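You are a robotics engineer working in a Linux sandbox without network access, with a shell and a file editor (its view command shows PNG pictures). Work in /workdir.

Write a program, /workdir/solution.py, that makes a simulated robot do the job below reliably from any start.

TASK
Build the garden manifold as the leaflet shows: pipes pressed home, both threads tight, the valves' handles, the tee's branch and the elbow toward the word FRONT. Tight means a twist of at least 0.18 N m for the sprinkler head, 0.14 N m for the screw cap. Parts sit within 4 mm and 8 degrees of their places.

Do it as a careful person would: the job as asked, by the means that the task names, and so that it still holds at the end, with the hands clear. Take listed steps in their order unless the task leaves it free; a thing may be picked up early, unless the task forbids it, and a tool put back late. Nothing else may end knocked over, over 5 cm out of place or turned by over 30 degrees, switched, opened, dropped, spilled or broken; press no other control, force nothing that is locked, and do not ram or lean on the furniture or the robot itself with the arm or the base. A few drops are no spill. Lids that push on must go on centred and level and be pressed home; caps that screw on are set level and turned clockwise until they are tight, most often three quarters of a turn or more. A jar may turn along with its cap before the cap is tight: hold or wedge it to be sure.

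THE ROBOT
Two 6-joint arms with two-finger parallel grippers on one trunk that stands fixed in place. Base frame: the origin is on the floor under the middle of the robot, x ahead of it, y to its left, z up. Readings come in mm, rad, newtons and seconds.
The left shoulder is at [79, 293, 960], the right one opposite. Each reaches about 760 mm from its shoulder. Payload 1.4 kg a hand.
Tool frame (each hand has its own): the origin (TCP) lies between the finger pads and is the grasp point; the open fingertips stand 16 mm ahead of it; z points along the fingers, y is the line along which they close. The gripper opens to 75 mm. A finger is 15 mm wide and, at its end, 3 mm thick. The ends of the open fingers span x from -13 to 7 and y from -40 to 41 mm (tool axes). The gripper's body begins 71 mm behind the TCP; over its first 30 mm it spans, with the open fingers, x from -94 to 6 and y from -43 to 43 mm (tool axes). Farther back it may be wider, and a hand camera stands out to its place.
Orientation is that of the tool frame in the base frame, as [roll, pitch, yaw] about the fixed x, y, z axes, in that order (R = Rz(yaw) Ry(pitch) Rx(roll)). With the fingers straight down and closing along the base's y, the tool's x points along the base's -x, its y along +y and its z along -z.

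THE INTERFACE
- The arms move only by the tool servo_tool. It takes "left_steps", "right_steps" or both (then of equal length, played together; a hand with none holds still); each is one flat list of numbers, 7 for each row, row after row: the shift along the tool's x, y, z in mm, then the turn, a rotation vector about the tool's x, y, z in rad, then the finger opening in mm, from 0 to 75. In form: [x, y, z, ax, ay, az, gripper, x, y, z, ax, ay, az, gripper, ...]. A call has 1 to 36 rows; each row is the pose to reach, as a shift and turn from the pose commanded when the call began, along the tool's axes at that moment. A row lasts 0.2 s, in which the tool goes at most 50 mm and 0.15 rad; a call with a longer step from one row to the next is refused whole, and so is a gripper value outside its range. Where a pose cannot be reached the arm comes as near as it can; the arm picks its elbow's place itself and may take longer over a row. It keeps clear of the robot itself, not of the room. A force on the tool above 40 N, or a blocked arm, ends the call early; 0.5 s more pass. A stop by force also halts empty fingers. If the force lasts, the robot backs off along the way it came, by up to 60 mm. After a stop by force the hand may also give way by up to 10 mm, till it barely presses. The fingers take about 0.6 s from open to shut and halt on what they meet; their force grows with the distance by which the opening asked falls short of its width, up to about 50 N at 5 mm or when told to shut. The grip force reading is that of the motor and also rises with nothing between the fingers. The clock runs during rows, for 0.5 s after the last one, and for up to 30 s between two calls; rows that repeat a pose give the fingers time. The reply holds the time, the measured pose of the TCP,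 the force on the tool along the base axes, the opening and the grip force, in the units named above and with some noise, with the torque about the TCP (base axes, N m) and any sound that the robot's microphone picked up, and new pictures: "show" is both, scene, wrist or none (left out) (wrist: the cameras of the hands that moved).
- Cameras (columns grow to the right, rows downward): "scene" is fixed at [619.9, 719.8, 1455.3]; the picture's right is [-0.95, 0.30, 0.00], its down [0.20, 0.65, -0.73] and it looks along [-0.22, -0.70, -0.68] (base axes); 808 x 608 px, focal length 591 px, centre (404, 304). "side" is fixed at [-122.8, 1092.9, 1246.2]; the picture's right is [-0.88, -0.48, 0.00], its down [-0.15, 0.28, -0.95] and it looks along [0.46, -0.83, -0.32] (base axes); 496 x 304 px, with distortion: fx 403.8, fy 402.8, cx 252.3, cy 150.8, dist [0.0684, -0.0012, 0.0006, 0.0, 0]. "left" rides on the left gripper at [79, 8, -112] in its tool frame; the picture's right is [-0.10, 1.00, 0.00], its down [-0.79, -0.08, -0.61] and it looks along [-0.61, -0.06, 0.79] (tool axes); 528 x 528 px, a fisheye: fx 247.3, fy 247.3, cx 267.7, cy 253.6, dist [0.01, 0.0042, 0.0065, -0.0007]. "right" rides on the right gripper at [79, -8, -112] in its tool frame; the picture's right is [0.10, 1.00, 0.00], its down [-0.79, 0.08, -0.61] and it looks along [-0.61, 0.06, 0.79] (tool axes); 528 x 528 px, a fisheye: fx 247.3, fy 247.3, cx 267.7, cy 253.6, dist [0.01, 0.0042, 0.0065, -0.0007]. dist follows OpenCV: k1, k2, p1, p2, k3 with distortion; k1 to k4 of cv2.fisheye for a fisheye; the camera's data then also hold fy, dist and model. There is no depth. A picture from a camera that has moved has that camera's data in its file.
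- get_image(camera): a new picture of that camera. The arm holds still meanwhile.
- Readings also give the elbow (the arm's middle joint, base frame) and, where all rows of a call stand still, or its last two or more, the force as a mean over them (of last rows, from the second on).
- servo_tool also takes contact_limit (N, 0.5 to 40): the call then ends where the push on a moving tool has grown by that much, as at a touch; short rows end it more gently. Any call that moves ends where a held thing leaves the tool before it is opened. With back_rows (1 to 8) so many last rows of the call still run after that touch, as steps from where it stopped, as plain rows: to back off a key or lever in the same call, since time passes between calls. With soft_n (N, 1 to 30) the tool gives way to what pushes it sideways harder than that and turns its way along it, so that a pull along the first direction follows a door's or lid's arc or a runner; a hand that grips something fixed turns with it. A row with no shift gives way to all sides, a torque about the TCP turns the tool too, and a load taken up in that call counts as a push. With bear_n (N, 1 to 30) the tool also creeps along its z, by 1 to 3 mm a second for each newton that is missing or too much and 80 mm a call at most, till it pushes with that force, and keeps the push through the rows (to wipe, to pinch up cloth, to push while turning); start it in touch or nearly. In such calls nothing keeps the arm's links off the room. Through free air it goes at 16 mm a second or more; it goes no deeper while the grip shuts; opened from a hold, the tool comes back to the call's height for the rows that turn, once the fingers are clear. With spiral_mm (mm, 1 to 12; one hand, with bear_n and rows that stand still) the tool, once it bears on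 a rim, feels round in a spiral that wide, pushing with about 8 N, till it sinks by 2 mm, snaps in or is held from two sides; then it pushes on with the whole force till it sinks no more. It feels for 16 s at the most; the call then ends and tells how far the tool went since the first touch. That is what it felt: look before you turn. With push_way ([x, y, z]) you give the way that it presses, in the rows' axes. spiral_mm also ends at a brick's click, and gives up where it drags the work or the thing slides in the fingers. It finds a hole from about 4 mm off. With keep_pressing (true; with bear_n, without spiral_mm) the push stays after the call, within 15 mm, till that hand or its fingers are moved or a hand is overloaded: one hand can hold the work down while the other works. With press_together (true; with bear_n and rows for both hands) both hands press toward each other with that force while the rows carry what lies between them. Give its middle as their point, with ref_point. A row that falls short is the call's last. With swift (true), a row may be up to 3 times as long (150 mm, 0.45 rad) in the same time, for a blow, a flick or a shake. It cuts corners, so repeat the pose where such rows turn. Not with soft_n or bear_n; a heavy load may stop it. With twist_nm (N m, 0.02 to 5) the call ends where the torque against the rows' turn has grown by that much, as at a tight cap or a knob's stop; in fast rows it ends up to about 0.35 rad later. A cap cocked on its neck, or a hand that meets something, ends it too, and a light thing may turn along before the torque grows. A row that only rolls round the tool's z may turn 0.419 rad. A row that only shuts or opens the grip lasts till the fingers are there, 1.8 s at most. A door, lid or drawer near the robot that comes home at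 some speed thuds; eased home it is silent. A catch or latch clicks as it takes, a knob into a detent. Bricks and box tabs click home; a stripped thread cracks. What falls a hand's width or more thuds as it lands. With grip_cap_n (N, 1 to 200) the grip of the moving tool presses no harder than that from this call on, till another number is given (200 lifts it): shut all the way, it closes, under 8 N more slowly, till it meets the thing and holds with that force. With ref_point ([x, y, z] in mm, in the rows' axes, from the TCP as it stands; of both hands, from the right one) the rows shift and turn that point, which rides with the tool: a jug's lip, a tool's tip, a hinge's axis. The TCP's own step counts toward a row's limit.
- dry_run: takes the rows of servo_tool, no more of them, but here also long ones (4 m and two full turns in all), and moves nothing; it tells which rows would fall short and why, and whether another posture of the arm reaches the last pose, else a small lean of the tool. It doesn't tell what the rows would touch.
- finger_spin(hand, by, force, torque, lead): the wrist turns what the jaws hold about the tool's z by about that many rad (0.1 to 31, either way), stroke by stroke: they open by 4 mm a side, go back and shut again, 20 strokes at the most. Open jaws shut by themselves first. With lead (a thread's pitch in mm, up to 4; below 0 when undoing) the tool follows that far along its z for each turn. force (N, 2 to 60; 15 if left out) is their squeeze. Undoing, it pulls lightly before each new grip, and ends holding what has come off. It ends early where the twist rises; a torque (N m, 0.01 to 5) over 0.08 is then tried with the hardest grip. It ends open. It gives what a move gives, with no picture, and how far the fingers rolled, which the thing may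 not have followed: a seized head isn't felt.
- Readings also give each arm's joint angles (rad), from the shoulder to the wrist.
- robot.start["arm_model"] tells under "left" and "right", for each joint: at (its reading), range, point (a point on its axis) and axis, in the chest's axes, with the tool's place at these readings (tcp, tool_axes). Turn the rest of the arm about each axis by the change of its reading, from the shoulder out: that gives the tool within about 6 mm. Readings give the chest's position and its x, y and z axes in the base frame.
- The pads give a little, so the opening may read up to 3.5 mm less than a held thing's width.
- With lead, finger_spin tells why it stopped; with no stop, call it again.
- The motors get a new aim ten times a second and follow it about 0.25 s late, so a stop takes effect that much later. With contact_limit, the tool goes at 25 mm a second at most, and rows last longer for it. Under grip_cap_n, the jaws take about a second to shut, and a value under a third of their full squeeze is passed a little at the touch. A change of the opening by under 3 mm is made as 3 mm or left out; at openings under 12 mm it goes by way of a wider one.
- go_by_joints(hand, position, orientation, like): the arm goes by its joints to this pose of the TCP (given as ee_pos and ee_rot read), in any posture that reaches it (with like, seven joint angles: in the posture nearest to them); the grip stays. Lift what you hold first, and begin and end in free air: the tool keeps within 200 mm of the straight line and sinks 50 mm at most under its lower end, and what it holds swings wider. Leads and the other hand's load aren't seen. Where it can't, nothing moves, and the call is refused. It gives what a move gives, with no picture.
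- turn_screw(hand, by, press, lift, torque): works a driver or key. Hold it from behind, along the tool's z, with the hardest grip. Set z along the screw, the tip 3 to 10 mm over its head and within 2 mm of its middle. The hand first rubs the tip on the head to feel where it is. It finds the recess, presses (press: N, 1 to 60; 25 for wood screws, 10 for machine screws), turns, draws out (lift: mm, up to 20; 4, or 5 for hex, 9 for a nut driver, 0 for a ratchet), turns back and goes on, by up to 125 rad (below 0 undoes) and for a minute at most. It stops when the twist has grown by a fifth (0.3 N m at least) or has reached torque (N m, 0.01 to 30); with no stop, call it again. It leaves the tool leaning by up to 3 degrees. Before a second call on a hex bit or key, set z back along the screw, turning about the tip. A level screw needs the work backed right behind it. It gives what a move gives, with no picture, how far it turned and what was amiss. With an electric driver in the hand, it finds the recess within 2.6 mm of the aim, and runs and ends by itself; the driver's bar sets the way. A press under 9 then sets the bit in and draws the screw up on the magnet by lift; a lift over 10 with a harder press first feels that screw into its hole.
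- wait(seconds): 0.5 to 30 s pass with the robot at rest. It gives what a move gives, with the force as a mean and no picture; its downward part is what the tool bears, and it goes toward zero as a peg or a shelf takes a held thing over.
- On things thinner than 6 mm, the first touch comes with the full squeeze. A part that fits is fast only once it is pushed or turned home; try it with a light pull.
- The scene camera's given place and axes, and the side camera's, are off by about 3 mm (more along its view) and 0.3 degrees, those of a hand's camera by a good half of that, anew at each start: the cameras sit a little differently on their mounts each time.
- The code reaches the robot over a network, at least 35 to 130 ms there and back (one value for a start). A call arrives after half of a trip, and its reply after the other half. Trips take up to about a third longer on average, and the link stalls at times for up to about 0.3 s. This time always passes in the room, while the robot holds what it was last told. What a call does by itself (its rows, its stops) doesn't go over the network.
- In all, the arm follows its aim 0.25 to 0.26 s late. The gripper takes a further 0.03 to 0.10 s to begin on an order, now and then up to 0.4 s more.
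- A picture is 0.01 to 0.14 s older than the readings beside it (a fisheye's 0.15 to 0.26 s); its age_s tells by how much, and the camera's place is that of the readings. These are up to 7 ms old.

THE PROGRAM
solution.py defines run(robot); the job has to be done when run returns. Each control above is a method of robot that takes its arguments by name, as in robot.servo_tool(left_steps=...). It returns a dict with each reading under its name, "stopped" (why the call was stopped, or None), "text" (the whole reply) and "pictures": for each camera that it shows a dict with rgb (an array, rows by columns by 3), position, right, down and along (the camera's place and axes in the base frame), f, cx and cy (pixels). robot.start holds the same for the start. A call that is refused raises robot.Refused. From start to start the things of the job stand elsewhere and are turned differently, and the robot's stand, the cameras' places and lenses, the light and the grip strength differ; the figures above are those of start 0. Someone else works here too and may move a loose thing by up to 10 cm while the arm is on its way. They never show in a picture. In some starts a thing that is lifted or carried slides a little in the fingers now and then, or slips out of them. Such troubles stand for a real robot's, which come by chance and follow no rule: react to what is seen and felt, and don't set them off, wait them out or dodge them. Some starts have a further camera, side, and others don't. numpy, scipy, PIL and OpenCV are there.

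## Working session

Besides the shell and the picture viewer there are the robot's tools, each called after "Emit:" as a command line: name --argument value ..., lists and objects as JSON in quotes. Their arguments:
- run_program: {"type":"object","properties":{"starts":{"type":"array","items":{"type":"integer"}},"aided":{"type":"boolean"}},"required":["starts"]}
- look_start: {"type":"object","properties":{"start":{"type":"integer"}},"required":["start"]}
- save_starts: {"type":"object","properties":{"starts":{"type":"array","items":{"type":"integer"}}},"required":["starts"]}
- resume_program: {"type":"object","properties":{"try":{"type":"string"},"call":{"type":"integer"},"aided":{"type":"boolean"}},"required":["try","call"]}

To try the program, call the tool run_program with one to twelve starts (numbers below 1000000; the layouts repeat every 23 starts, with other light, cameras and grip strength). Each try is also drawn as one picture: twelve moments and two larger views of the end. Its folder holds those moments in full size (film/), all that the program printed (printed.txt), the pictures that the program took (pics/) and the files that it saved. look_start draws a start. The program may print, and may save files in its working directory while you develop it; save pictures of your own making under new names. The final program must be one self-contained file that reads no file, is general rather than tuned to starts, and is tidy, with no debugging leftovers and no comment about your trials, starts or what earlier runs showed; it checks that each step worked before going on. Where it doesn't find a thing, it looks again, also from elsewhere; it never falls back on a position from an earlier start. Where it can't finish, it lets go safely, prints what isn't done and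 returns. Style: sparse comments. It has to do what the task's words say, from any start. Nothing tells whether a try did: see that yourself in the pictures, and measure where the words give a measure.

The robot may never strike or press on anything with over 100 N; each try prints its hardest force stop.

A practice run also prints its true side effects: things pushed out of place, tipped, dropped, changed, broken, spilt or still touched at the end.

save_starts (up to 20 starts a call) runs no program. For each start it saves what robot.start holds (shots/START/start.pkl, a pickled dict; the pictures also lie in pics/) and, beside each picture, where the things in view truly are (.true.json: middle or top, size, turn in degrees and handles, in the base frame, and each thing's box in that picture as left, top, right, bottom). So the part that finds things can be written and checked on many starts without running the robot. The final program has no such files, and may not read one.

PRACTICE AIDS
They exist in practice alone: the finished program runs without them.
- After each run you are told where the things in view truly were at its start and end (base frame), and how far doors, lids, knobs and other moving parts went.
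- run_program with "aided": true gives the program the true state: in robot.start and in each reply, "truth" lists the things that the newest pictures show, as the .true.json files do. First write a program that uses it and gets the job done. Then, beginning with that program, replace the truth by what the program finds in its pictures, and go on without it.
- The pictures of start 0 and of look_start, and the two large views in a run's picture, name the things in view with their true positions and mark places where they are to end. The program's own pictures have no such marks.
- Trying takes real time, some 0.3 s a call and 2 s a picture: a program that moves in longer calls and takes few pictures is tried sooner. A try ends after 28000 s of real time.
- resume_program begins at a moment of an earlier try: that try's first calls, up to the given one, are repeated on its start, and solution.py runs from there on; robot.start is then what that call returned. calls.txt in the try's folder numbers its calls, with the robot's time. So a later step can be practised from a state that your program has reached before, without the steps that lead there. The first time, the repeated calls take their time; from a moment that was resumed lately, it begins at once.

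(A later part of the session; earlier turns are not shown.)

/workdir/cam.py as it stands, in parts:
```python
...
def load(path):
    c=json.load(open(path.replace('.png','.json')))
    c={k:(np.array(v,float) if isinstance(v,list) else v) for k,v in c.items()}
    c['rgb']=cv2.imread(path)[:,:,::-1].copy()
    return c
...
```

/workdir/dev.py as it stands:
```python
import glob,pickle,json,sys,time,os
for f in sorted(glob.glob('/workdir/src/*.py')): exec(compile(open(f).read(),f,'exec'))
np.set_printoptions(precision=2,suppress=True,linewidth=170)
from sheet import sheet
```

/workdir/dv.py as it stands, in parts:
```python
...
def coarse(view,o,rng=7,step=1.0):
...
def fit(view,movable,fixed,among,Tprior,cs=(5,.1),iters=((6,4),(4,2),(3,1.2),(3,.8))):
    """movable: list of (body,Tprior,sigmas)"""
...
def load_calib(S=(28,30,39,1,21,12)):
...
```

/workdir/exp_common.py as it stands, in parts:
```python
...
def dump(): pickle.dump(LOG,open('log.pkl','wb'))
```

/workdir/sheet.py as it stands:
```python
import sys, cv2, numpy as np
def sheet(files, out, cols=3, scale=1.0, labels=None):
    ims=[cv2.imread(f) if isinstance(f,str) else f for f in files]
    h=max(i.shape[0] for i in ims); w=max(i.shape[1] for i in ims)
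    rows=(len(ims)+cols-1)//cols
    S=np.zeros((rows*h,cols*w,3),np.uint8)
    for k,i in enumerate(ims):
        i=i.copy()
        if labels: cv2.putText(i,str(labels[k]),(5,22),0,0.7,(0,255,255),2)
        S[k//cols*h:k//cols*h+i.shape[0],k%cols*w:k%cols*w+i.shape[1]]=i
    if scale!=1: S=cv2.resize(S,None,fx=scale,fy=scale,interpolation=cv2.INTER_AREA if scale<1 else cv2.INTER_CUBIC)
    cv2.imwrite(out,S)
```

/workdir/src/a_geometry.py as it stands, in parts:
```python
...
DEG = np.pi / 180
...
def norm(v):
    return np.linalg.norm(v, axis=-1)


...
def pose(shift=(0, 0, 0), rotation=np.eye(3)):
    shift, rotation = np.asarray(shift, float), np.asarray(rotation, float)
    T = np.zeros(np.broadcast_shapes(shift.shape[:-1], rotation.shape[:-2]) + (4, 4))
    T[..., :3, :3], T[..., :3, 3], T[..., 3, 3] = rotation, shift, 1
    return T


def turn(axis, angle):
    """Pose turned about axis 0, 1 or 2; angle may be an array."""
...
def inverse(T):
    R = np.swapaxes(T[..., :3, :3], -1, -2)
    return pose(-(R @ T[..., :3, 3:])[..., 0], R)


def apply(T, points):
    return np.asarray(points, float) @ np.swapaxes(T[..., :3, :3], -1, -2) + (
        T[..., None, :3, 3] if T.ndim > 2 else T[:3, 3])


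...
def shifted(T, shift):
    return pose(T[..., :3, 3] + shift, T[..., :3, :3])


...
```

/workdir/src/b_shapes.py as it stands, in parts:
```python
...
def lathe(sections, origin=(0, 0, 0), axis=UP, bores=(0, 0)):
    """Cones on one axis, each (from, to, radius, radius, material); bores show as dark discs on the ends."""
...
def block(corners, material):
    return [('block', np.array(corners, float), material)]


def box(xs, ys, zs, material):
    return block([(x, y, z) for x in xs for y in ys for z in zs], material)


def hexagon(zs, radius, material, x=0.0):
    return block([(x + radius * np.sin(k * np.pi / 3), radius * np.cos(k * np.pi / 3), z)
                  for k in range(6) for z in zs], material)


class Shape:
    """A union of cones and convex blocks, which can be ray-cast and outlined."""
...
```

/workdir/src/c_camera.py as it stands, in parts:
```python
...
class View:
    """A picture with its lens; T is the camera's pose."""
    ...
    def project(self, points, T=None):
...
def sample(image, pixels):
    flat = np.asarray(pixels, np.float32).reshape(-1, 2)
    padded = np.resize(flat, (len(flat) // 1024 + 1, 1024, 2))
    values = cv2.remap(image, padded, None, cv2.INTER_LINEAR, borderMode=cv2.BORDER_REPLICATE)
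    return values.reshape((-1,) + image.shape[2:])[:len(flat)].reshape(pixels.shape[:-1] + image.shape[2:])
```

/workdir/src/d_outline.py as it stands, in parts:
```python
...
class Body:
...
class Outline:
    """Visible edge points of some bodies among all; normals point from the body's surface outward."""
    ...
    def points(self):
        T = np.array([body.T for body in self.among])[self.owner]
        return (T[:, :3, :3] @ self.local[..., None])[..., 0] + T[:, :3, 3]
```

Emit:
run_program --starts '[58,59,60,38,62,63,64,65,66,67,68,33]' --aided true

```text
start 58: the program ran to its end; ended at 12 s after 6 calls; force stops 0; side effects: none; picture: runs/009_start58/film.png
truly, at the start (base frame, mm): manifold header middle [450.0, -44.0, 767.0], turned -97.0 degrees; threaded adaptor middle [419.0, -328.0, 752.0], turned -90.0 degrees; rubber washer middle [327.0, -356.0, 738.0], turned -90.0 degrees; blue-handled stop valve middle [502.0, -356.0, 768.0], turned -90.0 degrees; red-handled stop valve middle [502.0, -411.0, 768.0], turned -90.0 degrees; banded tee middle [498.0, -466.0, 768.0], turned -90.0 degrees; hose tail middle [419.0, -383.0, 756.0], turned -90.0 degrees; spout elbow middle [404.0, -438.0, 756.0], turned -90.0 degrees; stop end middle [486.0, -576.0, 735.0], turned 155.0 degrees; long pipe middle [523.0, 327.0, 786.0], turned -88.0 degrees; short pipe middle [472.0, 299.0, 740.0], turned -69.0 degrees; short pipe middle [429.0, 260.0, 769.0], turned -88.0 degrees; long pipe middle [491.0, 262.0, 786.0], turned -88.0 degrees; sprinkler head middle [327.0, -411.0, 751.0], turned -90.0 degrees; screw cap middle [327.0, -466.0, 738.0], turned -90.0 degrees; stub pipe middle [334.0, 322.0, 760.0], turned -88.0 degrees
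truly, at the end (base frame, mm): manifold header middle [450.0, -44.0, 767.0], turned -97.0 degrees; threaded adaptor middle [419.0, -328.0, 752.0], turned -90.0 degrees; rubber washer middle [327.0, -356.0, 738.0], turned -90.0 degrees; blue-handled stop valve middle [502.0, -356.0, 768.0], turned -90.0 degrees; red-handled stop valve middle [502.0, -411.0, 768.0], turned -90.0 degrees; banded tee middle [498.0, -466.0, 768.0], turned -90.0 degrees; hose tail middle [419.0, -383.0, 756.0], turned -90.0 degrees; spout elbow middle [404.0, -438.0, 756.0], turned -90.0 degrees; stop end middle [486.0, -576.0, 735.0], turned 155.0 degrees; long pipe middle [523.0, 327.0, 786.0], turned -88.0 degrees; short pipe middle [472.0, 299.0, 740.0], turned -69.0 degrees; short pipe middle [429.0, 260.0, 769.0], turned -88.0 degrees; long pipe middle [491.0, 262.0, 786.0], turned -88.0 degrees; sprinkler head middle [327.0, -411.0, 751.0], turned -90.0 degrees; screw cap middle [327.0, -466.0, 738.0], turned -90.0 degrees; stub pipe middle [334.0, 322.0, 760.0], turned -88.0 degrees

start 59: the program ran to its end; ended at 12 s after 6 calls; force stops 0; side effects: none; picture: runs/009_start59/film.png
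truly, at the start (base frame, mm): manifold header middle [530.0, 102.0, 767.0], turned -90.0 degrees; threaded adaptor middle [423.0, -98.0, 743.0], turned 105.0 degrees; rubber washer middle [377.0, -205.0, 738.0], turned -90.0 degrees; blue-handled stop valve middle [552.0, -206.0, 768.0], turned -90.0 degrees; red-handled stop valve middle [552.0, -260.0, 768.0], turned -90.0 degrees; banded tee middle [548.0, -316.0, 768.0], turned -90.0 degrees; hose tail middle [469.0, -233.0, 756.0], turned -90.0 degrees; spout elbow middle [454.0, -288.0, 756.0], turned -90.0 degrees; stop end middle [359.0, -307.0, 744.0], turned 17.0 degrees; long pipe middle [558.0, 473.0, 786.0], turned -84.0 degrees; short pipe middle [495.0, 466.0, 769.0], turned -84.0 degrees; short pipe middle [469.0, 399.0, 769.0], turned -84.0 degrees; long pipe middle [532.0, 406.0, 786.0], turned -84.0 degrees; sprinkler head middle [377.0, -260.0, 751.0], turned -90.0 degrees; screw cap middle [423.0, -380.0, 735.0], turned -80.0 degrees; stub pipe middle [370.0, 453.0, 760.0], turned -84.0 degrees
truly, at the end (base frame, mm): manifold header middle [530.0, 102.0, 767.0], turned -90.0 degrees; threaded adaptor middle [423.0, -98.0, 743.0], turned 105.0 degrees; rubber washer middle [377.0, -205.0, 738.0], turned -90.0 degrees; blue-handled stop valve middle [552.0, -206.0, 768.0], turned -90.0 degrees; red-handled stop valve middle [552.0, -260.0, 768.0], turned -90.0 degrees; banded tee middle [548.0, -316.0, 768.0], turned -90.0 degrees; hose tail middle [469.0, -233.0, 756.0], turned -90.0 degrees; spout elbow middle [454.0, -288.0, 756.0], turned -90.0 degrees; stop end middle [359.0, -307.0, 744.0], turned 17.0 degrees; long pipe middle [558.0, 473.0, 786.0], turned -84.0 degrees; short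 pipe middle [495.0, 466.0, 769.0], turned -84.0 degrees; short pipe middle [469.0, 399.0, 769.0], turned -84.0 degrees; long pipe middle [532.0, 406.0, 786.0], turned -84.0 degrees; sprinkler head middle [377.0, -260.0, 751.0], turned -90.0 degrees; screw cap middle [423.0, -380.0, 735.0], turned -80.0 degrees; stub pipe middle [370.0, 453.0, 760.0], turned -84.0 degrees

start 60: the program ran to its end; ended at 12 s after 6 calls; force stops 0; side effects: none; picture: runs/009_start60/film.png
truly, at the start (base frame, mm): manifold header middle [520.0, -40.0, 767.0], turned -90.0 degrees; threaded adaptor middle [414.0, -252.0, 743.0], turned -154.0 degrees; rubber washer middle [377.0, -356.0, 738.0], turned -90.0 degrees; blue-handled stop valve middle [552.0, -356.0, 768.0], turned -90.0 degrees; red-handled stop valve middle [552.0, -411.0, 768.0], turned -90.0 degrees; banded tee middle [548.0, -466.0, 768.0], turned -90.0 degrees; hose tail middle [491.0, -366.0, 756.0], turned -20.0 degrees; spout elbow middle [454.0, -438.0, 756.0], turned -90.0 degrees; stop end middle [430.0, -484.0, 744.0], turned -94.0 degrees; long pipe middle [541.0, 325.0, 786.0], turned -84.0 degrees; short pipe middle [478.0, 318.0, 769.0], turned -84.0 degrees; short pipe middle [451.0, 251.0, 769.0], turned -84.0 degrees; long pipe middle [514.0, 258.0, 786.0], turned -84.0 degrees; sprinkler head middle [377.0, -411.0, 751.0], turned -90.0 degrees; screw cap middle [365.0, -504.0, 738.0], turned 60.0 degrees; stub pipe middle [352.0, 306.0, 760.0], turned -84.0 degrees
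truly, at the end (base frame, mm): manifold header middle [520.0, -40.0, 767.0], turned -90.0 degrees; threaded adaptor middle [414.0, -252.0, 743.0], turned -154.0 degrees; rubber washer middle [377.0, -356.0, 738.0], turned -90.0 degrees; blue-handled stop valve middle [552.0, -356.0, 768.0], turned -90.0 degrees; red-handled stop valve middle [552.0, -411.0, 768.0], turned -90.0 degrees; banded tee middle [548.0, -466.0, 768.0], turned -90.0 degrees; hose tail middle [491.0, -366.0, 756.0], turned -20.0 degrees; spout elbow middle [454.0, -438.0, 756.0], turned -90.0 degrees; stop end middle [430.0, -484.0, 744.0], turned -94.0 degrees; long pipe middle [541.0, 325.0, 786.0], turned -84.0 degrees; short pipe middle [478.0, 318.0, 769.0], turned -84.0 degrees; short pipe middle [451.0, 251.0, 769.0], turned -84.0 degrees; long pipe middle [514.0, 258.0, 786.0], turned -84.0 degrees; sprinkler head middle [377.0, -411.0, 751.0], turned -90.0 degrees; screw cap middle [365.0, -504.0, 738.0], turned 60.0 degrees; stub pipe middle [352.0, 306.0, 760.0], turned -84.0 degrees

start 38: the program ran to its end; ended at 11 s after 6 calls; force stops 0; side effects: none; picture: runs/009_start38/film.png
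truly, at the start (base frame, mm): manifold header middle [381.0, 65.0, 767.0], turned 113.0 degrees; threaded adaptor middle [390.0, -208.0, 752.0], turned 7.0 degrees; rubber washer middle [327.0, -256.0, 738.0], turned -90.0 degrees; blue-handled stop valve middle [502.0, -256.0, 768.0], turned -90.0 degrees; red-handled stop valve middle [502.0, -311.0, 768.0], turned -90.0 degrees; banded tee middle [498.0, -366.0, 768.0], turned -90.0 degrees; hose tail middle [419.0, -283.0, 756.0], turned -90.0 degrees; spout elbow middle [404.0, -338.0, 756.0], turned -90.0 degrees; stop end middle [409.0, -415.0, 744.0], turned 96.0 degrees; long pipe middle [512.0, 423.0, 786.0], turned -86.0 degrees; short pipe middle [468.0, 411.0, 740.0], turned 41.0 degrees; short pipe middle [421.0, 353.0, 769.0], turned -86.0 degrees; long pipe middle [484.0, 357.0, 786.0], turned -86.0 degrees; sprinkler head middle [327.0, -311.0, 751.0], turned -90.0 degrees; screw cap middle [327.0, -366.0, 738.0], turned -90.0 degrees; stub pipe middle [324.0, 410.0, 760.0], turned -86.0 degrees
truly, at the end (base frame, mm): manifold header middle [381.0, 65.0, 767.0], turned 113.0 degrees; threaded adaptor middle [390.0, -208.0, 752.0], turned 7.0 degrees; rubber washer middle [327.0, -256.0, 738.0], turned -90.0 degrees; blue-handled stop valve middle [502.0, -256.0, 768.0], turned -90.0 degrees; red-handled stop valve middle [502.0, -311.0, 768.0], turned -90.0 degrees; banded tee middle [498.0, -366.0, 768.0], turned -90.0 degrees; hose tail middle [419.0, -283.0, 756.0], turned -90.0 degrees; spout elbow middle [404.0, -338.0, 756.0], turned -90.0 degrees; stop end middle [409.0, -415.0, 744.0], turned 96.0 degrees; long pipe middle [512.0, 423.0, 786.0], turned -86.0 degrees; short pipe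 middle [468.0, 411.0, 740.0], turned 41.0 degrees; short pipe middle [421.0, 353.0, 769.0], turned -86.0 degrees; long pipe middle [484.0, 357.0, 786.0], turned -86.0 degrees; sprinkler head middle [327.0, -311.0, 751.0], turned -90.0 degrees; screw cap middle [327.0, -366.0, 738.0], turned -90.0 degrees; stub pipe middle [324.0, 410.0, 760.0], turned -86.0 degrees

start 62: the program ran to its end; ended at 12 s after 6 calls; force stops 0; side effects: none; picture: runs/009_start62/film.png
truly, at the start (base frame, mm): manifold header middle [570.0, 10.0, 767.0], turned -90.0 degrees; threaded adaptor middle [460.0, -191.0, 743.0], turned 162.0 degrees; rubber washer middle [427.0, -306.0, 738.0], turned -90.0 degrees; blue-handled stop valve middle [602.0, -306.0, 768.0], turned -90.0 degrees; red-handled stop valve middle [602.0, -361.0, 768.0], turned -90.0 degrees; banded tee middle [598.0, -416.0, 768.0], turned -90.0 degrees; hose tail middle [519.0, -333.0, 756.0], turned -90.0 degrees; spout elbow middle [493.0, -421.0, 742.0], turned 113.0 degrees; stop end middle [567.0, -461.0, 744.0], turned 81.0 degrees; long pipe middle [590.0, 375.0, 786.0], turned -87.0 degrees; short pipe middle [512.0, 389.0, 740.0], turned -36.0 degrees; short pipe middle [498.0, 306.0, 769.0], turned -87.0 degrees; long pipe middle [561.0, 309.0, 786.0], turned -87.0 degrees; sprinkler head middle [427.0, -361.0, 751.0], turned -90.0 degrees; screw cap middle [417.0, -465.0, 738.0], turned 69.0 degrees; stub pipe middle [402.0, 365.0, 760.0], turned -87.0 degrees
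truly, at the end (base frame, mm): manifold header middle [570.0, 10.0, 767.0], turned -90.0 degrees; threaded adaptor middle [460.0, -191.0, 743.0], turned 162.0 degrees; rubber washer middle [427.0, -306.0, 738.0], turned -90.0 degrees; blue-handled stop valve middle [602.0, -306.0, 768.0], turned -90.0 degrees; red-handled stop valve middle [602.0, -361.0, 768.0], turned -90.0 degrees; banded tee middle [598.0, -416.0, 768.0], turned -90.0 degrees; hose tail middle [519.0, -333.0, 756.0], turned -90.0 degrees; spout elbow middle [493.0, -421.0, 742.0], turned 113.0 degrees; stop end middle [567.0, -461.0, 744.0], turned 81.0 degrees; long pipe middle [590.0, 375.0, 786.0], turned -87.0 degrees; short pipe middle [512.0, 389.0, 740.0], turned -36.0 degrees; short pipe middle [498.0, 306.0, 769.0], turned -87.0 degrees; long pipe middle [561.0, 309.0, 786.0], turned -87.0 degrees; sprinkler head middle [427.0, -361.0, 751.0], turned -90.0 degrees; screw cap middle [417.0, -465.0, 738.0], turned 69.0 degrees; stub pipe middle [402.0, 365.0, 760.0], turned -87.0 degrees

start 63: the program ran to its end; ended at 12 s after 6 calls; force stops 0; side effects: none; picture: runs/009_start63/film.png
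truly, at the start (base frame, mm): manifold header middle [418.0, -41.0, 767.0], turned -84.0 degrees; threaded adaptor middle [501.0, -313.0, 752.0], turned -92.0 degrees; rubber washer middle [331.0, -351.0, 738.0], turned -94.0 degrees; blue-handled stop valve middle [506.0, -362.0, 768.0], turned -94.0 degrees; red-handled stop valve middle [502.0, -417.0, 768.0], turned -94.0 degrees; banded tee middle [495.0, -471.0, 768.0], turned -94.0 degrees; hose tail middle [421.0, -384.0, 756.0], turned -94.0 degrees; spout elbow middle [403.0, -438.0, 756.0], turned -94.0 degrees; stop end middle [490.0, -516.0, 744.0], turned -106.0 degrees; long pipe middle [524.0, 328.0, 786.0], turned -89.0 degrees; short pipe middle [461.0, 327.0, 769.0], turned -89.0 degrees; short pipe middle [429.0, 263.0, 769.0], turned -89.0 degrees; long pipe middle [492.0, 264.0, 786.0], turned -89.0 degrees; sprinkler head middle [328.0, -405.0, 751.0], turned -94.0 degrees; screw cap middle [281.0, -453.0, 736.0], turned 154.0 degrees; stub pipe middle [335.0, 325.0, 760.0], turned -89.0 degrees
truly, at the end (base frame, mm): manifold header middle [418.0, -41.0, 767.0], turned -84.0 degrees; threaded adaptor middle [501.0, -313.0, 752.0], turned -92.0 degrees; rubber washer middle [331.0, -351.0, 738.0], turned -94.0 degrees; blue-handled stop valve middle [506.0, -362.0, 768.0], turned -94.0 degrees; red-handled stop valve middle [502.0, -417.0, 768.0], turned -94.0 degrees; banded tee middle [495.0, -471.0, 768.0], turned -94.0 degrees; hose tail middle [421.0, -384.0, 756.0], turned -94.0 degrees; spout elbow middle [403.0, -438.0, 756.0], turned -94.0 degrees; stop end middle [490.0, -516.0, 744.0], turned -106.0 degrees; long pipe middle [524.0, 328.0, 786.0], turned -89.0 degrees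; short pipe middle [461.0, 327.0, 769.0], turned -89.0 degrees; short pipe middle [429.0, 263.0, 769.0], turned -89.0 degrees; long pipe middle [492.0, 264.0, 786.0], turned -89.0 degrees; sprinkler head middle [328.0, -405.0, 751.0], turned -94.0 degrees; screw cap middle [281.0, -453.0, 736.0], turned 154.0 degrees; stub pipe middle [335.0, 325.0, 760.0], turned -89.0 degrees

start 64: the program ran to its end; ended at 12 s after 6 calls; force stops 0; side effects: none; picture: runs/009_start64/film.png
truly, at the start (base frame, mm): manifold header middle [540.0, 16.0, 767.0], turned -90.0 degrees; threaded adaptor middle [489.0, -259.0, 752.0], turned -42.0 degrees; rubber washer middle [427.0, -306.0, 738.0], turned -90.0 degrees; blue-handled stop valve middle [602.0, -306.0, 768.0], turned -90.0 degrees; red-handled stop valve middle [602.0, -361.0, 768.0], turned -90.0 degrees; banded tee middle [598.0, -416.0, 768.0], turned -90.0 degrees; hose tail middle [519.0, -333.0, 756.0], turned -90.0 degrees; spout elbow middle [504.0, -388.0, 756.0], turned -90.0 degrees; stop end middle [466.0, -431.0, 744.0], turned -163.0 degrees; long pipe middle [609.0, 362.0, 786.0], turned -90.0 degrees; short pipe middle [546.0, 362.0, 769.0], turned -90.0 degrees; short pipe middle [513.0, 298.0, 769.0], turned -90.0 degrees; long pipe middle [576.0, 298.0, 786.0], turned -90.0 degrees; sprinkler head middle [427.0, -361.0, 751.0], turned -90.0 degrees; screw cap middle [383.0, -448.0, 736.0], turned -142.0 degrees; stub pipe middle [401.0, 353.0, 740.0], turned -158.0 degrees
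truly, at the end (base frame, mm): manifold header middle [540.0, 16.0, 767.0], turned -90.0 degrees; threaded adaptor middle [489.0, -259.0, 752.0], turned -42.0 degrees; rubber washer middle [427.0, -306.0, 738.0], turned -90.0 degrees; blue-handled stop valve middle [602.0, -306.0, 768.0], turned -90.0 degrees; red-handled stop valve middle [602.0, -361.0, 768.0], turned -90.0 degrees; banded tee middle [598.0, -416.0, 768.0], turned -90.0 degrees; hose tail middle [519.0, -333.0, 756.0], turned -90.0 degrees; spout elbow middle [504.0, -388.0, 756.0], turned -90.0 degrees; stop end middle [466.0, -431.0, 744.0], turned -163.0 degrees; long pipe middle [609.0, 362.0, 786.0], turned -90.0 degrees; short pipe middle [546.0, 362.0, 769.0], turned -90.0 degrees; short pipe middle [513.0, 298.0, 769.0], turned -90.0 degrees; long pipe middle [576.0, 298.0, 786.0], turned -90.0 degrees; sprinkler head middle [427.0, -361.0, 751.0], turned -90.0 degrees; screw cap middle [383.0, -448.0, 736.0], turned -142.0 degrees; stub pipe middle [401.0, 353.0, 740.0], turned -158.0 degrees

start 65: the program ran to its end; ended at 13 s after 6 calls; force stops 0; side effects: none; picture: runs/009_start65/film.png
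truly, at the start (base frame, mm): manifold header middle [451.0, -87.0, 767.0], turned -84.0 degrees; threaded adaptor middle [419.0, -378.0, 752.0], turned -90.0 degrees; rubber washer middle [327.0, -406.0, 738.0], turned -90.0 degrees; blue-handled stop valve middle [502.0, -406.0, 768.0], turned -90.0 degrees; red-handled stop valve middle [502.0, -461.0, 768.0], turned -90.0 degrees; banded tee middle [498.0, -516.0, 768.0], turned -90.0 degrees; hose tail middle [419.0, -433.0, 756.0], turned -90.0 degrees; spout elbow middle [404.0, -488.0, 756.0], turned -90.0 degrees; stop end middle [360.0, -590.0, 733.0], turned -2.0 degrees; long pipe middle [509.0, 262.0, 786.0], turned -90.0 degrees; short pipe middle [446.0, 262.0, 769.0], turned -90.0 degrees; short pipe middle [413.0, 198.0, 769.0], turned -90.0 degrees; long pipe middle [476.0, 198.0, 786.0], turned -90.0 degrees; sprinkler head middle [327.0, -461.0, 751.0], turned -90.0 degrees; screw cap middle [501.0, -581.0, 735.0], turned -138.0 degrees; stub pipe middle [320.0, 262.0, 760.0], turned -90.0 degrees
truly, at the end (base frame, mm): manifold header middle [451.0, -87.0, 767.0], turned -84.0 degrees; threaded adaptor middle [419.0, -378.0, 752.0], turned -90.0 degrees; rubber washer middle [327.0, -406.0, 738.0], turned -90.0 degrees; blue-handled stop valve middle [502.0, -406.0, 768.0], turned -90.0 degrees; red-handled stop valve middle [502.0, -461.0, 768.0], turned -90.0 degrees; banded tee middle [498.0, -516.0, 768.0], turned -90.0 degrees; hose tail middle [419.0, -433.0, 756.0], turned -90.0 degrees; spout elbow middle [404.0, -488.0, 756.0], turned -90.0 degrees; stop end middle [360.0, -590.0, 733.0], turned -2.0 degrees; long pipe middle [509.0, 262.0, 786.0], turned -90.0 degrees;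 short pipe middle [446.0, 262.0, 769.0], turned -90.0 degrees; short pipe middle [413.0, 198.0, 769.0], turned -90.0 degrees; long pipe middle [476.0, 198.0, 786.0], turned -90.0 degrees; sprinkler head middle [327.0, -461.0, 751.0], turned -90.0 degrees; screw cap middle [501.0, -581.0, 735.0], turned -138.0 degrees; stub pipe middle [320.0, 262.0, 760.0], turned -90.0 degrees

start 66: the program ran to its end; ended at 12 s after 6 calls; force stops 0; side effects: none; picture: runs/009_start66/film.png
truly, at the start (base frame, mm): manifold header middle [497.0, 10.0, 767.0], turned -88.0 degrees; threaded adaptor middle [358.0, -252.0, 752.0], turned -14.0 degrees; rubber washer middle [377.0, -306.0, 738.0], turned -90.0 degrees; blue-handled stop valve middle [552.0, -306.0, 768.0], turned -90.0 degrees; red-handled stop valve middle [552.0, -361.0, 768.0], turned -90.0 degrees; banded tee middle [548.0, -416.0, 768.0], turned -90.0 degrees; hose tail middle [439.0, -299.0, 756.0], turned 66.0 degrees; spout elbow middle [454.0, -388.0, 756.0], turned -90.0 degrees; stop end middle [469.0, -443.0, 744.0], turned -90.0 degrees; long pipe middle [561.0, 356.0, 786.0], turned -92.0 degrees; short pipe middle [498.0, 357.0, 769.0], turned -92.0 degrees; short pipe middle [463.0, 294.0, 769.0], turned -92.0 degrees; long pipe middle [526.0, 292.0, 786.0], turned -92.0 degrees; sprinkler head middle [396.0, -370.0, 744.0], turned -3.0 degrees; screw cap middle [354.0, -450.0, 738.0], turned 118.0 degrees; stub pipe middle [372.0, 361.0, 760.0], turned -92.0 degrees
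truly, at the end (base frame, mm): manifold header middle [497.0, 10.0, 767.0], turned -88.0 degrees; threaded adaptor middle [358.0, -252.0, 752.0], turned -14.0 degrees; rubber washer middle [377.0, -306.0, 738.0], turned -90.0 degrees; blue-handled stop valve middle [552.0, -306.0, 768.0], turned -90.0 degrees; red-handled stop valve middle [552.0, -361.0, 768.0], turned -90.0 degrees; banded tee middle [548.0, -416.0, 768.0], turned -90.0 degrees; hose tail middle [439.0, -299.0, 756.0], turned 66.0 degrees; spout elbow middle [454.0, -388.0, 756.0], turned -90.0 degrees; stop end middle [469.0, -443.0, 744.0], turned -90.0 degrees; long pipe middle [561.0, 356.0, 786.0], turned -92.0 degrees; short pipe middle [498.0, 357.0, 769.0], turned -92.0 degrees; short pipe middle [463.0, 294.0, 769.0], turned -92.0 degrees; long pipe middle [526.0, 292.0, 786.0], turned -92.0 degrees; sprinkler head middle [396.0, -370.0, 744.0], turned -3.0 degrees; screw cap middle [354.0, -450.0, 738.0], turned 118.0 degrees; stub pipe middle [372.0, 361.0, 760.0], turned -92.0 degrees

start 67: the program ran to its end; ended at 12 s after 6 calls; force stops 0; side effects: none; picture: runs/009_start67/film.png
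truly, at the start (base frame, mm): manifold header middle [449.0, -43.0, 767.0], turned -84.0 degrees; threaded adaptor middle [396.0, -320.0, 752.0], turned 89.0 degrees; rubber washer middle [327.0, -356.0, 738.0], turned -90.0 degrees; blue-handled stop valve middle [502.0, -356.0, 768.0], turned -90.0 degrees; red-handled stop valve middle [502.0, -411.0, 768.0], turned -90.0 degrees; banded tee middle [498.0, -466.0, 768.0], turned -90.0 degrees; hose tail middle [419.0, -383.0, 756.0], turned -90.0 degrees; spout elbow middle [404.0, -438.0, 756.0], turned -90.0 degrees; stop end middle [394.0, -551.0, 733.0], turned -179.0 degrees; long pipe middle [509.0, 329.0, 786.0], turned -84.0 degrees; short pipe middle [446.0, 323.0, 769.0], turned -84.0 degrees; short pipe middle [403.0, 269.0, 740.0], turned -64.0 degrees; long pipe middle [482.0, 262.0, 786.0], turned -84.0 degrees; sprinkler head middle [327.0, -411.0, 751.0], turned -90.0 degrees; screw cap middle [300.0, -462.0, 738.0], turned 95.0 degrees; stub pipe middle [320.0, 311.0, 760.0], turned -84.0 degrees
truly, at the end (base frame, mm): manifold header middle [449.0, -43.0, 767.0], turned -84.0 degrees; threaded adaptor middle [396.0, -320.0, 752.0], turned 89.0 degrees; rubber washer middle [327.0, -356.0, 738.0], turned -90.0 degrees; blue-handled stop valve middle [502.0, -356.0, 768.0], turned -90.0 degrees; red-handled stop valve middle [502.0, -411.0, 768.0], turned -90.0 degrees; banded tee middle [498.0, -466.0, 768.0], turned -90.0 degrees; hose tail middle [419.0, -383.0, 756.0], turned -90.0 degrees; spout elbow middle [404.0, -438.0, 756.0], turned -90.0 degrees; stop end middle [394.0, -551.0, 733.0], turned -179.0 degrees; long pipe middle [509.0, 329.0, 786.0], turned -84.0 degrees;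 short pipe middle [446.0, 323.0, 769.0], turned -84.0 degrees; short pipe middle [403.0, 269.0, 740.0], turned -64.0 degrees; long pipe middle [482.0, 262.0, 786.0], turned -84.0 degrees; sprinkler head middle [327.0, -411.0, 751.0], turned -90.0 degrees; screw cap middle [300.0, -462.0, 738.0], turned 95.0 degrees; stub pipe middle [320.0, 311.0, 760.0], turned -84.0 degrees

start 68: the program ran to its end; ended at 11 s after 6 calls; force stops 0; side effects: none; picture: runs/009_start68/film.png
truly, at the start (base frame, mm): manifold header middle [506.0, 5.0, 767.0], turned -84.0 degrees; threaded adaptor middle [354.0, -201.0, 743.0], turned 5.0 degrees; rubber washer middle [377.0, -306.0, 738.0], turned -90.0 degrees; blue-handled stop valve middle [552.0, -306.0, 768.0], turned -90.0 degrees; red-handled stop valve middle [552.0, -361.0, 768.0], turned -90.0 degrees; banded tee middle [556.0, -427.0, 768.0], turned 139.0 degrees; hose tail middle [469.0, -333.0, 756.0], turned -90.0 degrees; spout elbow middle [454.0, -388.0, 756.0], turned -90.0 degrees; stop end middle [469.0, -443.0, 744.0], turned -90.0 degrees; long pipe middle [561.0, 356.0, 786.0], turned -97.0 degrees; short pipe middle [499.0, 364.0, 769.0], turned -97.0 degrees; short pipe middle [458.0, 305.0, 769.0], turned -97.0 degrees; long pipe middle [521.0, 297.0, 786.0], turned -97.0 degrees; sprinkler head middle [377.0, -361.0, 751.0], turned -90.0 degrees; screw cap middle [414.0, -481.0, 735.0], turned 91.0 degrees; stub pipe middle [374.0, 379.0, 760.0], turned -97.0 degrees
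truly, at the end (base frame, mm): manifold header middle [506.0, 5.0, 767.0], turned -84.0 degrees; threaded adaptor middle [354.0, -201.0, 743.0], turned 5.0 degrees; rubber washer middle [377.0, -306.0, 738.0], turned -90.0 degrees; blue-handled stop valve middle [552.0, -306.0, 768.0], turned -90.0 degrees; red-handled stop valve middle [552.0, -361.0, 768.0], turned -90.0 degrees; banded tee middle [556.0, -427.0, 768.0], turned 139.0 degrees; hose tail middle [469.0, -333.0, 756.0], turned -90.0 degrees; spout elbow middle [454.0, -388.0, 756.0], turned -90.0 degrees; stop end middle [469.0, -443.0, 744.0], turned -90.0 degrees; long pipe middle [561.0, 356.0, 786.0], turned -97.0 degrees; short pipe middle [499.0, 364.0, 769.0], turned -97.0 degrees; short pipe middle [458.0, 305.0, 769.0], turned -97.0 degrees; long pipe middle [521.0, 297.0, 786.0], turned -97.0 degrees; sprinkler head middle [377.0, -361.0, 751.0], turned -90.0 degrees; screw cap middle [414.0, -481.0, 735.0], turned 91.0 degrees; stub pipe middle [374.0, 379.0, 760.0], turned -97.0 degrees

start 33: the program ran to its end; ended at 12 s after 6 calls; force stops 0; side effects: none; picture: runs/009_start33/film.png
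truly, at the start (base frame, mm): manifold header middle [520.0, -40.0, 767.0], turned -90.0 degrees; threaded adaptor middle [400.0, -286.0, 743.0], turned 148.0 degrees; rubber washer middle [377.0, -356.0, 738.0], turned -90.0 degrees; blue-handled stop valve middle [552.0, -356.0, 768.0], turned -90.0 degrees; red-handled stop valve middle [552.0, -411.0, 768.0], turned -90.0 degrees; banded tee middle [548.0, -466.0, 768.0], turned -90.0 degrees; hose tail middle [453.0, -362.0, 756.0], turned -31.0 degrees; spout elbow middle [454.0, -438.0, 756.0], turned -90.0 degrees; stop end middle [546.0, -512.0, 744.0], turned 58.0 degrees; long pipe middle [571.0, 314.0, 786.0], turned -90.0 degrees; short pipe middle [508.0, 314.0, 769.0], turned -90.0 degrees; short pipe middle [502.0, 237.0, 740.0], turned 150.0 degrees; long pipe middle [537.0, 250.0, 786.0], turned -90.0 degrees; sprinkler head middle [377.0, -411.0, 751.0], turned -90.0 degrees; screw cap middle [378.0, -513.0, 738.0], turned 149.0 degrees; stub pipe middle [382.0, 314.0, 760.0], turned -90.0 degrees
truly, at the end (base frame, mm): manifold header middle [520.0, -40.0, 767.0], turned -90.0 degrees; threaded adaptor middle [400.0, -286.0, 743.0], turned 148.0 degrees; rubber washer middle [377.0, -356.0, 738.0], turned -90.0 degrees; blue-handled stop valve middle [552.0, -356.0, 768.0], turned -90.0 degrees; red-handled stop valve middle [552.0, -411.0, 768.0], turned -90.0 degrees; banded tee middle [548.0, -466.0, 768.0], turned -90.0 degrees; hose tail middle [453.0, -362.0, 756.0], turned -31.0 degrees; spout elbow middle [454.0, -438.0, 756.0], turned -90.0 degrees; stop end middle [546.0, -512.0, 744.0], turned 58.0 degrees; long pipe middle [571.0, 314.0, 786.0], turned -90.0 degrees; short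 pipe middle [508.0, 314.0, 769.0], turned -90.0 degrees; short pipe middle [502.0, 237.0, 740.0], turned 150.0 degrees; long pipe middle [537.0, 250.0, 786.0], turned -90.0 degrees; sprinkler head middle [377.0, -411.0, 751.0], turned -90.0 degrees; screw cap middle [378.0, -513.0, 738.0], turned 149.0 degrees; stub pipe middle [382.0, 314.0, 760.0], turned -90.0 degrees
```

```bash
cd /workdir; cat > src/bb_parts.py <<'E'


# ---------------------------------------------------------------- the kit (z along a part, front at -y)

PIPE, FITTING, BORE = 10.8, 13.35, 11.3
FRONT = (0, -1, 0)
OUTLETS = (-170.0, -85.0, 0.0, 85.0, 170.0)
SOCKET_TOP, BOARD_TOP = 73.0, 8.5


def pipe(length, material):
    return lathe([(0, length, PIPE, PIPE, material)], bores=(9.1, 9.1))


def valve(handle):
    return (lathe([(0, 12.4, FITTING, FITTING, GREY), (12.4, 25.8, 19.7, 19.7, BLACK), (25.8, 52, 18.5, 18.5, GREY),
                   (52, 58, 18.5, FITTING, GREY), (58, 78, FITTING, FITTING, GREY)], bores=(BORE, BORE))
            + lathe([(15, 23.8, 9, 9, GREY), (23.8, 34.9, 10.3, 10.3, handle)], (0, 0, 42.3), FRONT)
            + box((-4, 4), (-34.8, -27.7), (15.5, 69.1), handle))


def elbow():
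    solids = (lathe([(0, 26, FITTING, FITTING, GREY)], bores=(BORE, 0))
              + lathe([(14, 39.8, FITTING, FITTING, GREY)], (0, 0, 40), FRONT, (0, BORE)))
    for a in np.radians([15, 45, 75]):
        solids += lathe([(-7, 7, 13.15, 13.15, GREY)], (0, 14 * np.cos(a) - 14, 26 + 14 * np.sin(a)),
                        (0, -np.sin(a), np.cos(a)))
    return solids


def header():
    tees = [(x - 38.7, x + 38.7, FITTING, FITTING, GREY) for x in OUTLETS]
    solids = box((-230, 230), (-49.7, 49.7), (0, 17.3), PLANK) + lathe(
        [(-229.1, -210.2, 13, 13, BRASS), (-210.2, 211, PIPE, PIPE, GREY)] + tees
        + [(211, 226, FITTING, FITTING, WHITE)], (0, 0, 33.3), (1, 0, 0))
    for x in OUTLETS[:4]:
        solids += lathe([(33.3, SOCKET_TOP, FITTING, FITTING, GREY)], (x, 0, 0), bores=(0, BORE))
    return (solids + hexagon((73, 81.3), 16.5, GREY, OUTLETS[4])
            + lathe([(33.3, 73, FITTING, FITTING, GREY), (81.3, 93.1, 9.9, 9.9, GREY)], (OUTLETS[4], 0, 0), bores=(0, 7)))


SHAPES = {name: Shape(solids) for name, solids in {
    'header': header(),
    'fittings board': box((-110, 110), (-124.9, 124.9), (0, BOARD_TOP), WOOD),
    'pipe board': box((-62.5, 62.5), (-125.6, 125.6), (0, BOARD_TOP), WOOD),
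    'long pipe': pipe(115, WHITE),
    'short pipe': pipe(80, GREY),
    'stub pipe': pipe(62, BLACK),
    'blue valve': valve(BLUE),
    'red valve': valve(RED),
    'tee': (lathe([(0, 10.1, 13.5, 13.5, BLACK), (10.1, 78, FITTING, FITTING, GREY)], bores=(BORE, BORE))
            + lathe([(0, 39.6, FITTING, FITTING, GREY)], (0, 0, 39.4), FRONT, (0, BORE))),
    'elbow': elbow(),
    'adaptor': (lathe([(0, 23.4, FITTING, FITTING, GREY), (32.7, 46.4, 9.8, 9.8, GREY)], bores=(BORE, 7))
                + hexagon((23.4, 32.7), 17.9, GREY)),
    'hose tail': lathe([(0, 27, FITTING, FITTING, ORANGE), (27, 30.6, FITTING, 7.1, ORANGE),
                        (30.6, 55, 7.1, 7.1, ORANGE)], bores=(BORE, 5)),
    'sprinkler head': lathe([(0, 17.3, 15.9, 15.9, GREEN), (17.3, 22.3, 15.9, 9, GREEN), (22.3, 30.3, 9, 9, GREEN),
                             (30.3, 41.5, 6, 6, ORANGE), (41.5, 42, 11, 11, ORANGE), (42, 45, 11, 1, ORANGE)],
                            bores=(10, 0)),
    'screw cap': lathe([(0, 17.6, 15.6, 15.6, YELLOW), (17.6, 19, 15.6, 13, YELLOW)], bores=(10, 0)),
    'stop end': lathe([(0, 25.6, FITTING, FITTING, WHITE), (25.6, 29.5, FITTING, 1, WHITE)], bores=(BORE, 0)),
    'washer': lathe([(0, 3, 15.6, 15.6, BLACK)]),
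}.items()}
FINGER = np.array([(6.4, 0, 14.7), (-5.6, 0, 15.3), (-23.4, 0, -6.9), (-44.7, 0, -46.7), (15, 0, -68),
                   (5.2, 2.2, 16.1), (3.5, 25.2, -49.9), (15.1, 17, -65.7), (-46.5, 8.7, -50)])


def gripper(gap):
    return Shape(sum((block((FINGER + [0, gap / 2, 0]) * [1, side, 1], ROBOT) for side in (-1, 1)),
                     box((-95, -8), (-50, 50), (-200, -62), ROBOT)))
E
cat > dv2.py <<'E'
from dev import *
NAMES={'manifold header':'header','threaded adaptor':'adaptor','rubber washer':'washer','blue-handled stop valve':'blue valve','red-handled stop valve':'red valve','banded tee':'tee','spout elbow':'elbow'}
def merge_truth(truths):
    T=[]
    for tr in truths:
        for t in tr:
            if not any(u['name']==NAMES.get(t['name'],t['name']) and norm(np.array(u['centre'])-t['centre'])<10 for u in T): T.append({**t,'name':NAMES.get(t['name'],t['name'])})
    return [t for t in T if t['name'] in SHAPES]
def truth_pose(t):
    R=turn(2,t['yaw']*DEG); shape=SHAPES[t['name']]
    if 60<t['tilt']<120: R=R@turn(1,t['tilt']*DEG)
    if t['tilt']>170: R=R@turn(0,np.pi)
    return shifted(R,np.array(t['centre'])-apply(R,shape.centre))
def truth_bodies(truths,stubs=True):
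    B=[]
    for t in merge_truth(truths):
        b=Body(t['name'],SHAPES[t['name']],truth_pose(t)); b.t=t; b.ok=t['tilt']<6 or (t['tilt']==90 and 'pipe' in t['name']); B.append(b)
    w=[b for b in B if b.name=='washer']; lp=[b for b in B if b.name=='long pipe']
    def add(n,T,ok=True): b=Body(n,SHAPES[n],T); b.ok=ok; b.t=None; B.append(b)
    if w: add('fittings board',pose([*w[0].T[:2,3],720])@turn(2,w[0].t['yaw']*DEG)@pose([55,90,0]))
    if len(lp)==2:
        P=pose([*(lp[0].T[:2,3]+lp[1].T[:2,3])/2,720])@turn(2,lp[0].t['yaw']*DEG)
        add('pipe board',P@pose([0,-79.5,0]))
        if stubs:
            for xy in ((-32,-109.5),(32,-142.5)): add('stub pipe',P@pose([*xy,9]),False)
    return B
def draw(view,o=None,scale=2,col=(0,255,0),im=None):
    if im is None: im=cv2.resize((255*(view.rgb/255)**.75).astype(np.uint8)[:,:,::-1],None,fx=scale,fy=scale,interpolation=cv2.INTER_CUBIC)
    if o is not None:
        for p,n in zip(view.project(o.points()),o.normals):
            t=np.array([n[1],-n[0]])*.9
            a,b=[tuple((((p+k*t+.5)*scale-.5)*16).round().astype(int)) for k in (-1,1)]
            cv2.line(im,a,b,col,1,cv2.LINE_AA,4)
    return im
def survey_logs():
    return {int(f.split('start')[1].split('/')[0]):pickle.load(open(f,'rb')) for f in sorted(glob.glob('/workdir/runs/00[89]_start*/log.pkl'))}
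E
cat > reg.py <<'E'
from dv import coarse,fit
from dv2 import *
import dv
V,BT=pickle.load(open('calib.pkl','rb'))
_,BS=dv.load_calib()
for s,B in BS.items():
    w=[b for b in B if b.name=='rubber washer'][0]; f=[b for b in B if b.name=='fboard'][0]; p=[b for b in B if b.name=='pboard'][0]
    print(s,apply(inverse(f.T),w.T[:3,3]),[apply(inverse(p.T),b.T[:3,3])[:2] for b in B if b.name=='long pipe'])
R={}
for s,L in survey_logs().items():
    B=truth_bodies([l['truth'] for l in L]); Bok=[b for b in B if b.ok]; q=[]
    for i,l in enumerate(L):
        v=View(l['pic']); T0=v.T; G=Body('g',gripper(l['gap']),l['pose'])
        o=Outline(v,Bok,B+[G]); coarse(v,o,8); G.T=v.T@inverse(T0)@l['pose']; o,C=fit(v,[],Bok,B+[G],T0,cs=(8,.1))
        q.append(o.w.sum()/o.length.sum()*3); R[s,i]=(v.T,v.T@inverse(T0)@l['pose'],q[-1])
    print(s,'%.2f'%min(q),end='; ')
pickle.dump(R,open('reg.pkl','wb'))
E
python reg.py; cat > t1.py <<'E'
from dv2 import *
R=pickle.load(open('reg.pkl','rb')); ims=[]; lab=[]
for s,L in survey_logs().items():
    v=View(L[9]['pic']); v.T=R[s,9][0]; B=truth_bodies([l['truth'] for l in L]); w=[b for b in B if b.name=='washer'][0].T[:3,3]
    if s==63: w=np.array([327,-356,0])
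    a,b=np.meshgrid(np.arange(0,420,1.1),np.arange(0,150,1.1)); 
    im=[]
    for k in (11,):
        v=View(L[k]['pic']); v.T=R[s,k][0]
        a,b=np.meshgrid(np.arange(0,420,1.1),np.arange(285,0,-1.1)); P=np.dstack([w[0]+232+b*.5,w[1]+504-a,720+b*.866])
        im.append(sample(v.rgb,v.project(P))[:,:,::-1].astype(np.uint8))
    ims.append(np.vstack(im)); lab.append(s)
sheet(ims,'v/a.png',5,1,lab)
E
python t1.py
```

```text
28 [-54.49 -88.22  16.63] [array([-32.37,  95.71]), array([31.8, 62.8])]
30 [-54.55 -88.18  16.59] [array([-32.03,  92.09]), array([31.89, 59.13])]
39 [-54.61 -88.08  16.6 ] [array([-32.05,  94.24]), array([32.15, 61.42])]
1 [-54.59 -88.12  16.57] [array([-31.98,  94.34]), array([32.15, 61.3 ])]
21 [-54.55 -88.25  16.6 ] [array([-32.1 ,  94.63]), array([32.04, 61.46])]
12 [-54.57 -88.    16.55] [array([-32.03,  93.08]), array([32.07, 59.92])]
46 0.56; 47 0.65; 48 0.70; 49 0.71; 50 0.74; 51 0.46; 52 0.69; 53 0.63; 54 0.42; 55 0.61; 56 0.64; 57 0.63; 33 0.61; 38 0.58; 58 0.66; 59 0.69; 60 0.71; 62 0.66; 63 0.61; 64 0.64; 65 0.65; 66 0.68; 67 0.68; 68 0.63; 
```

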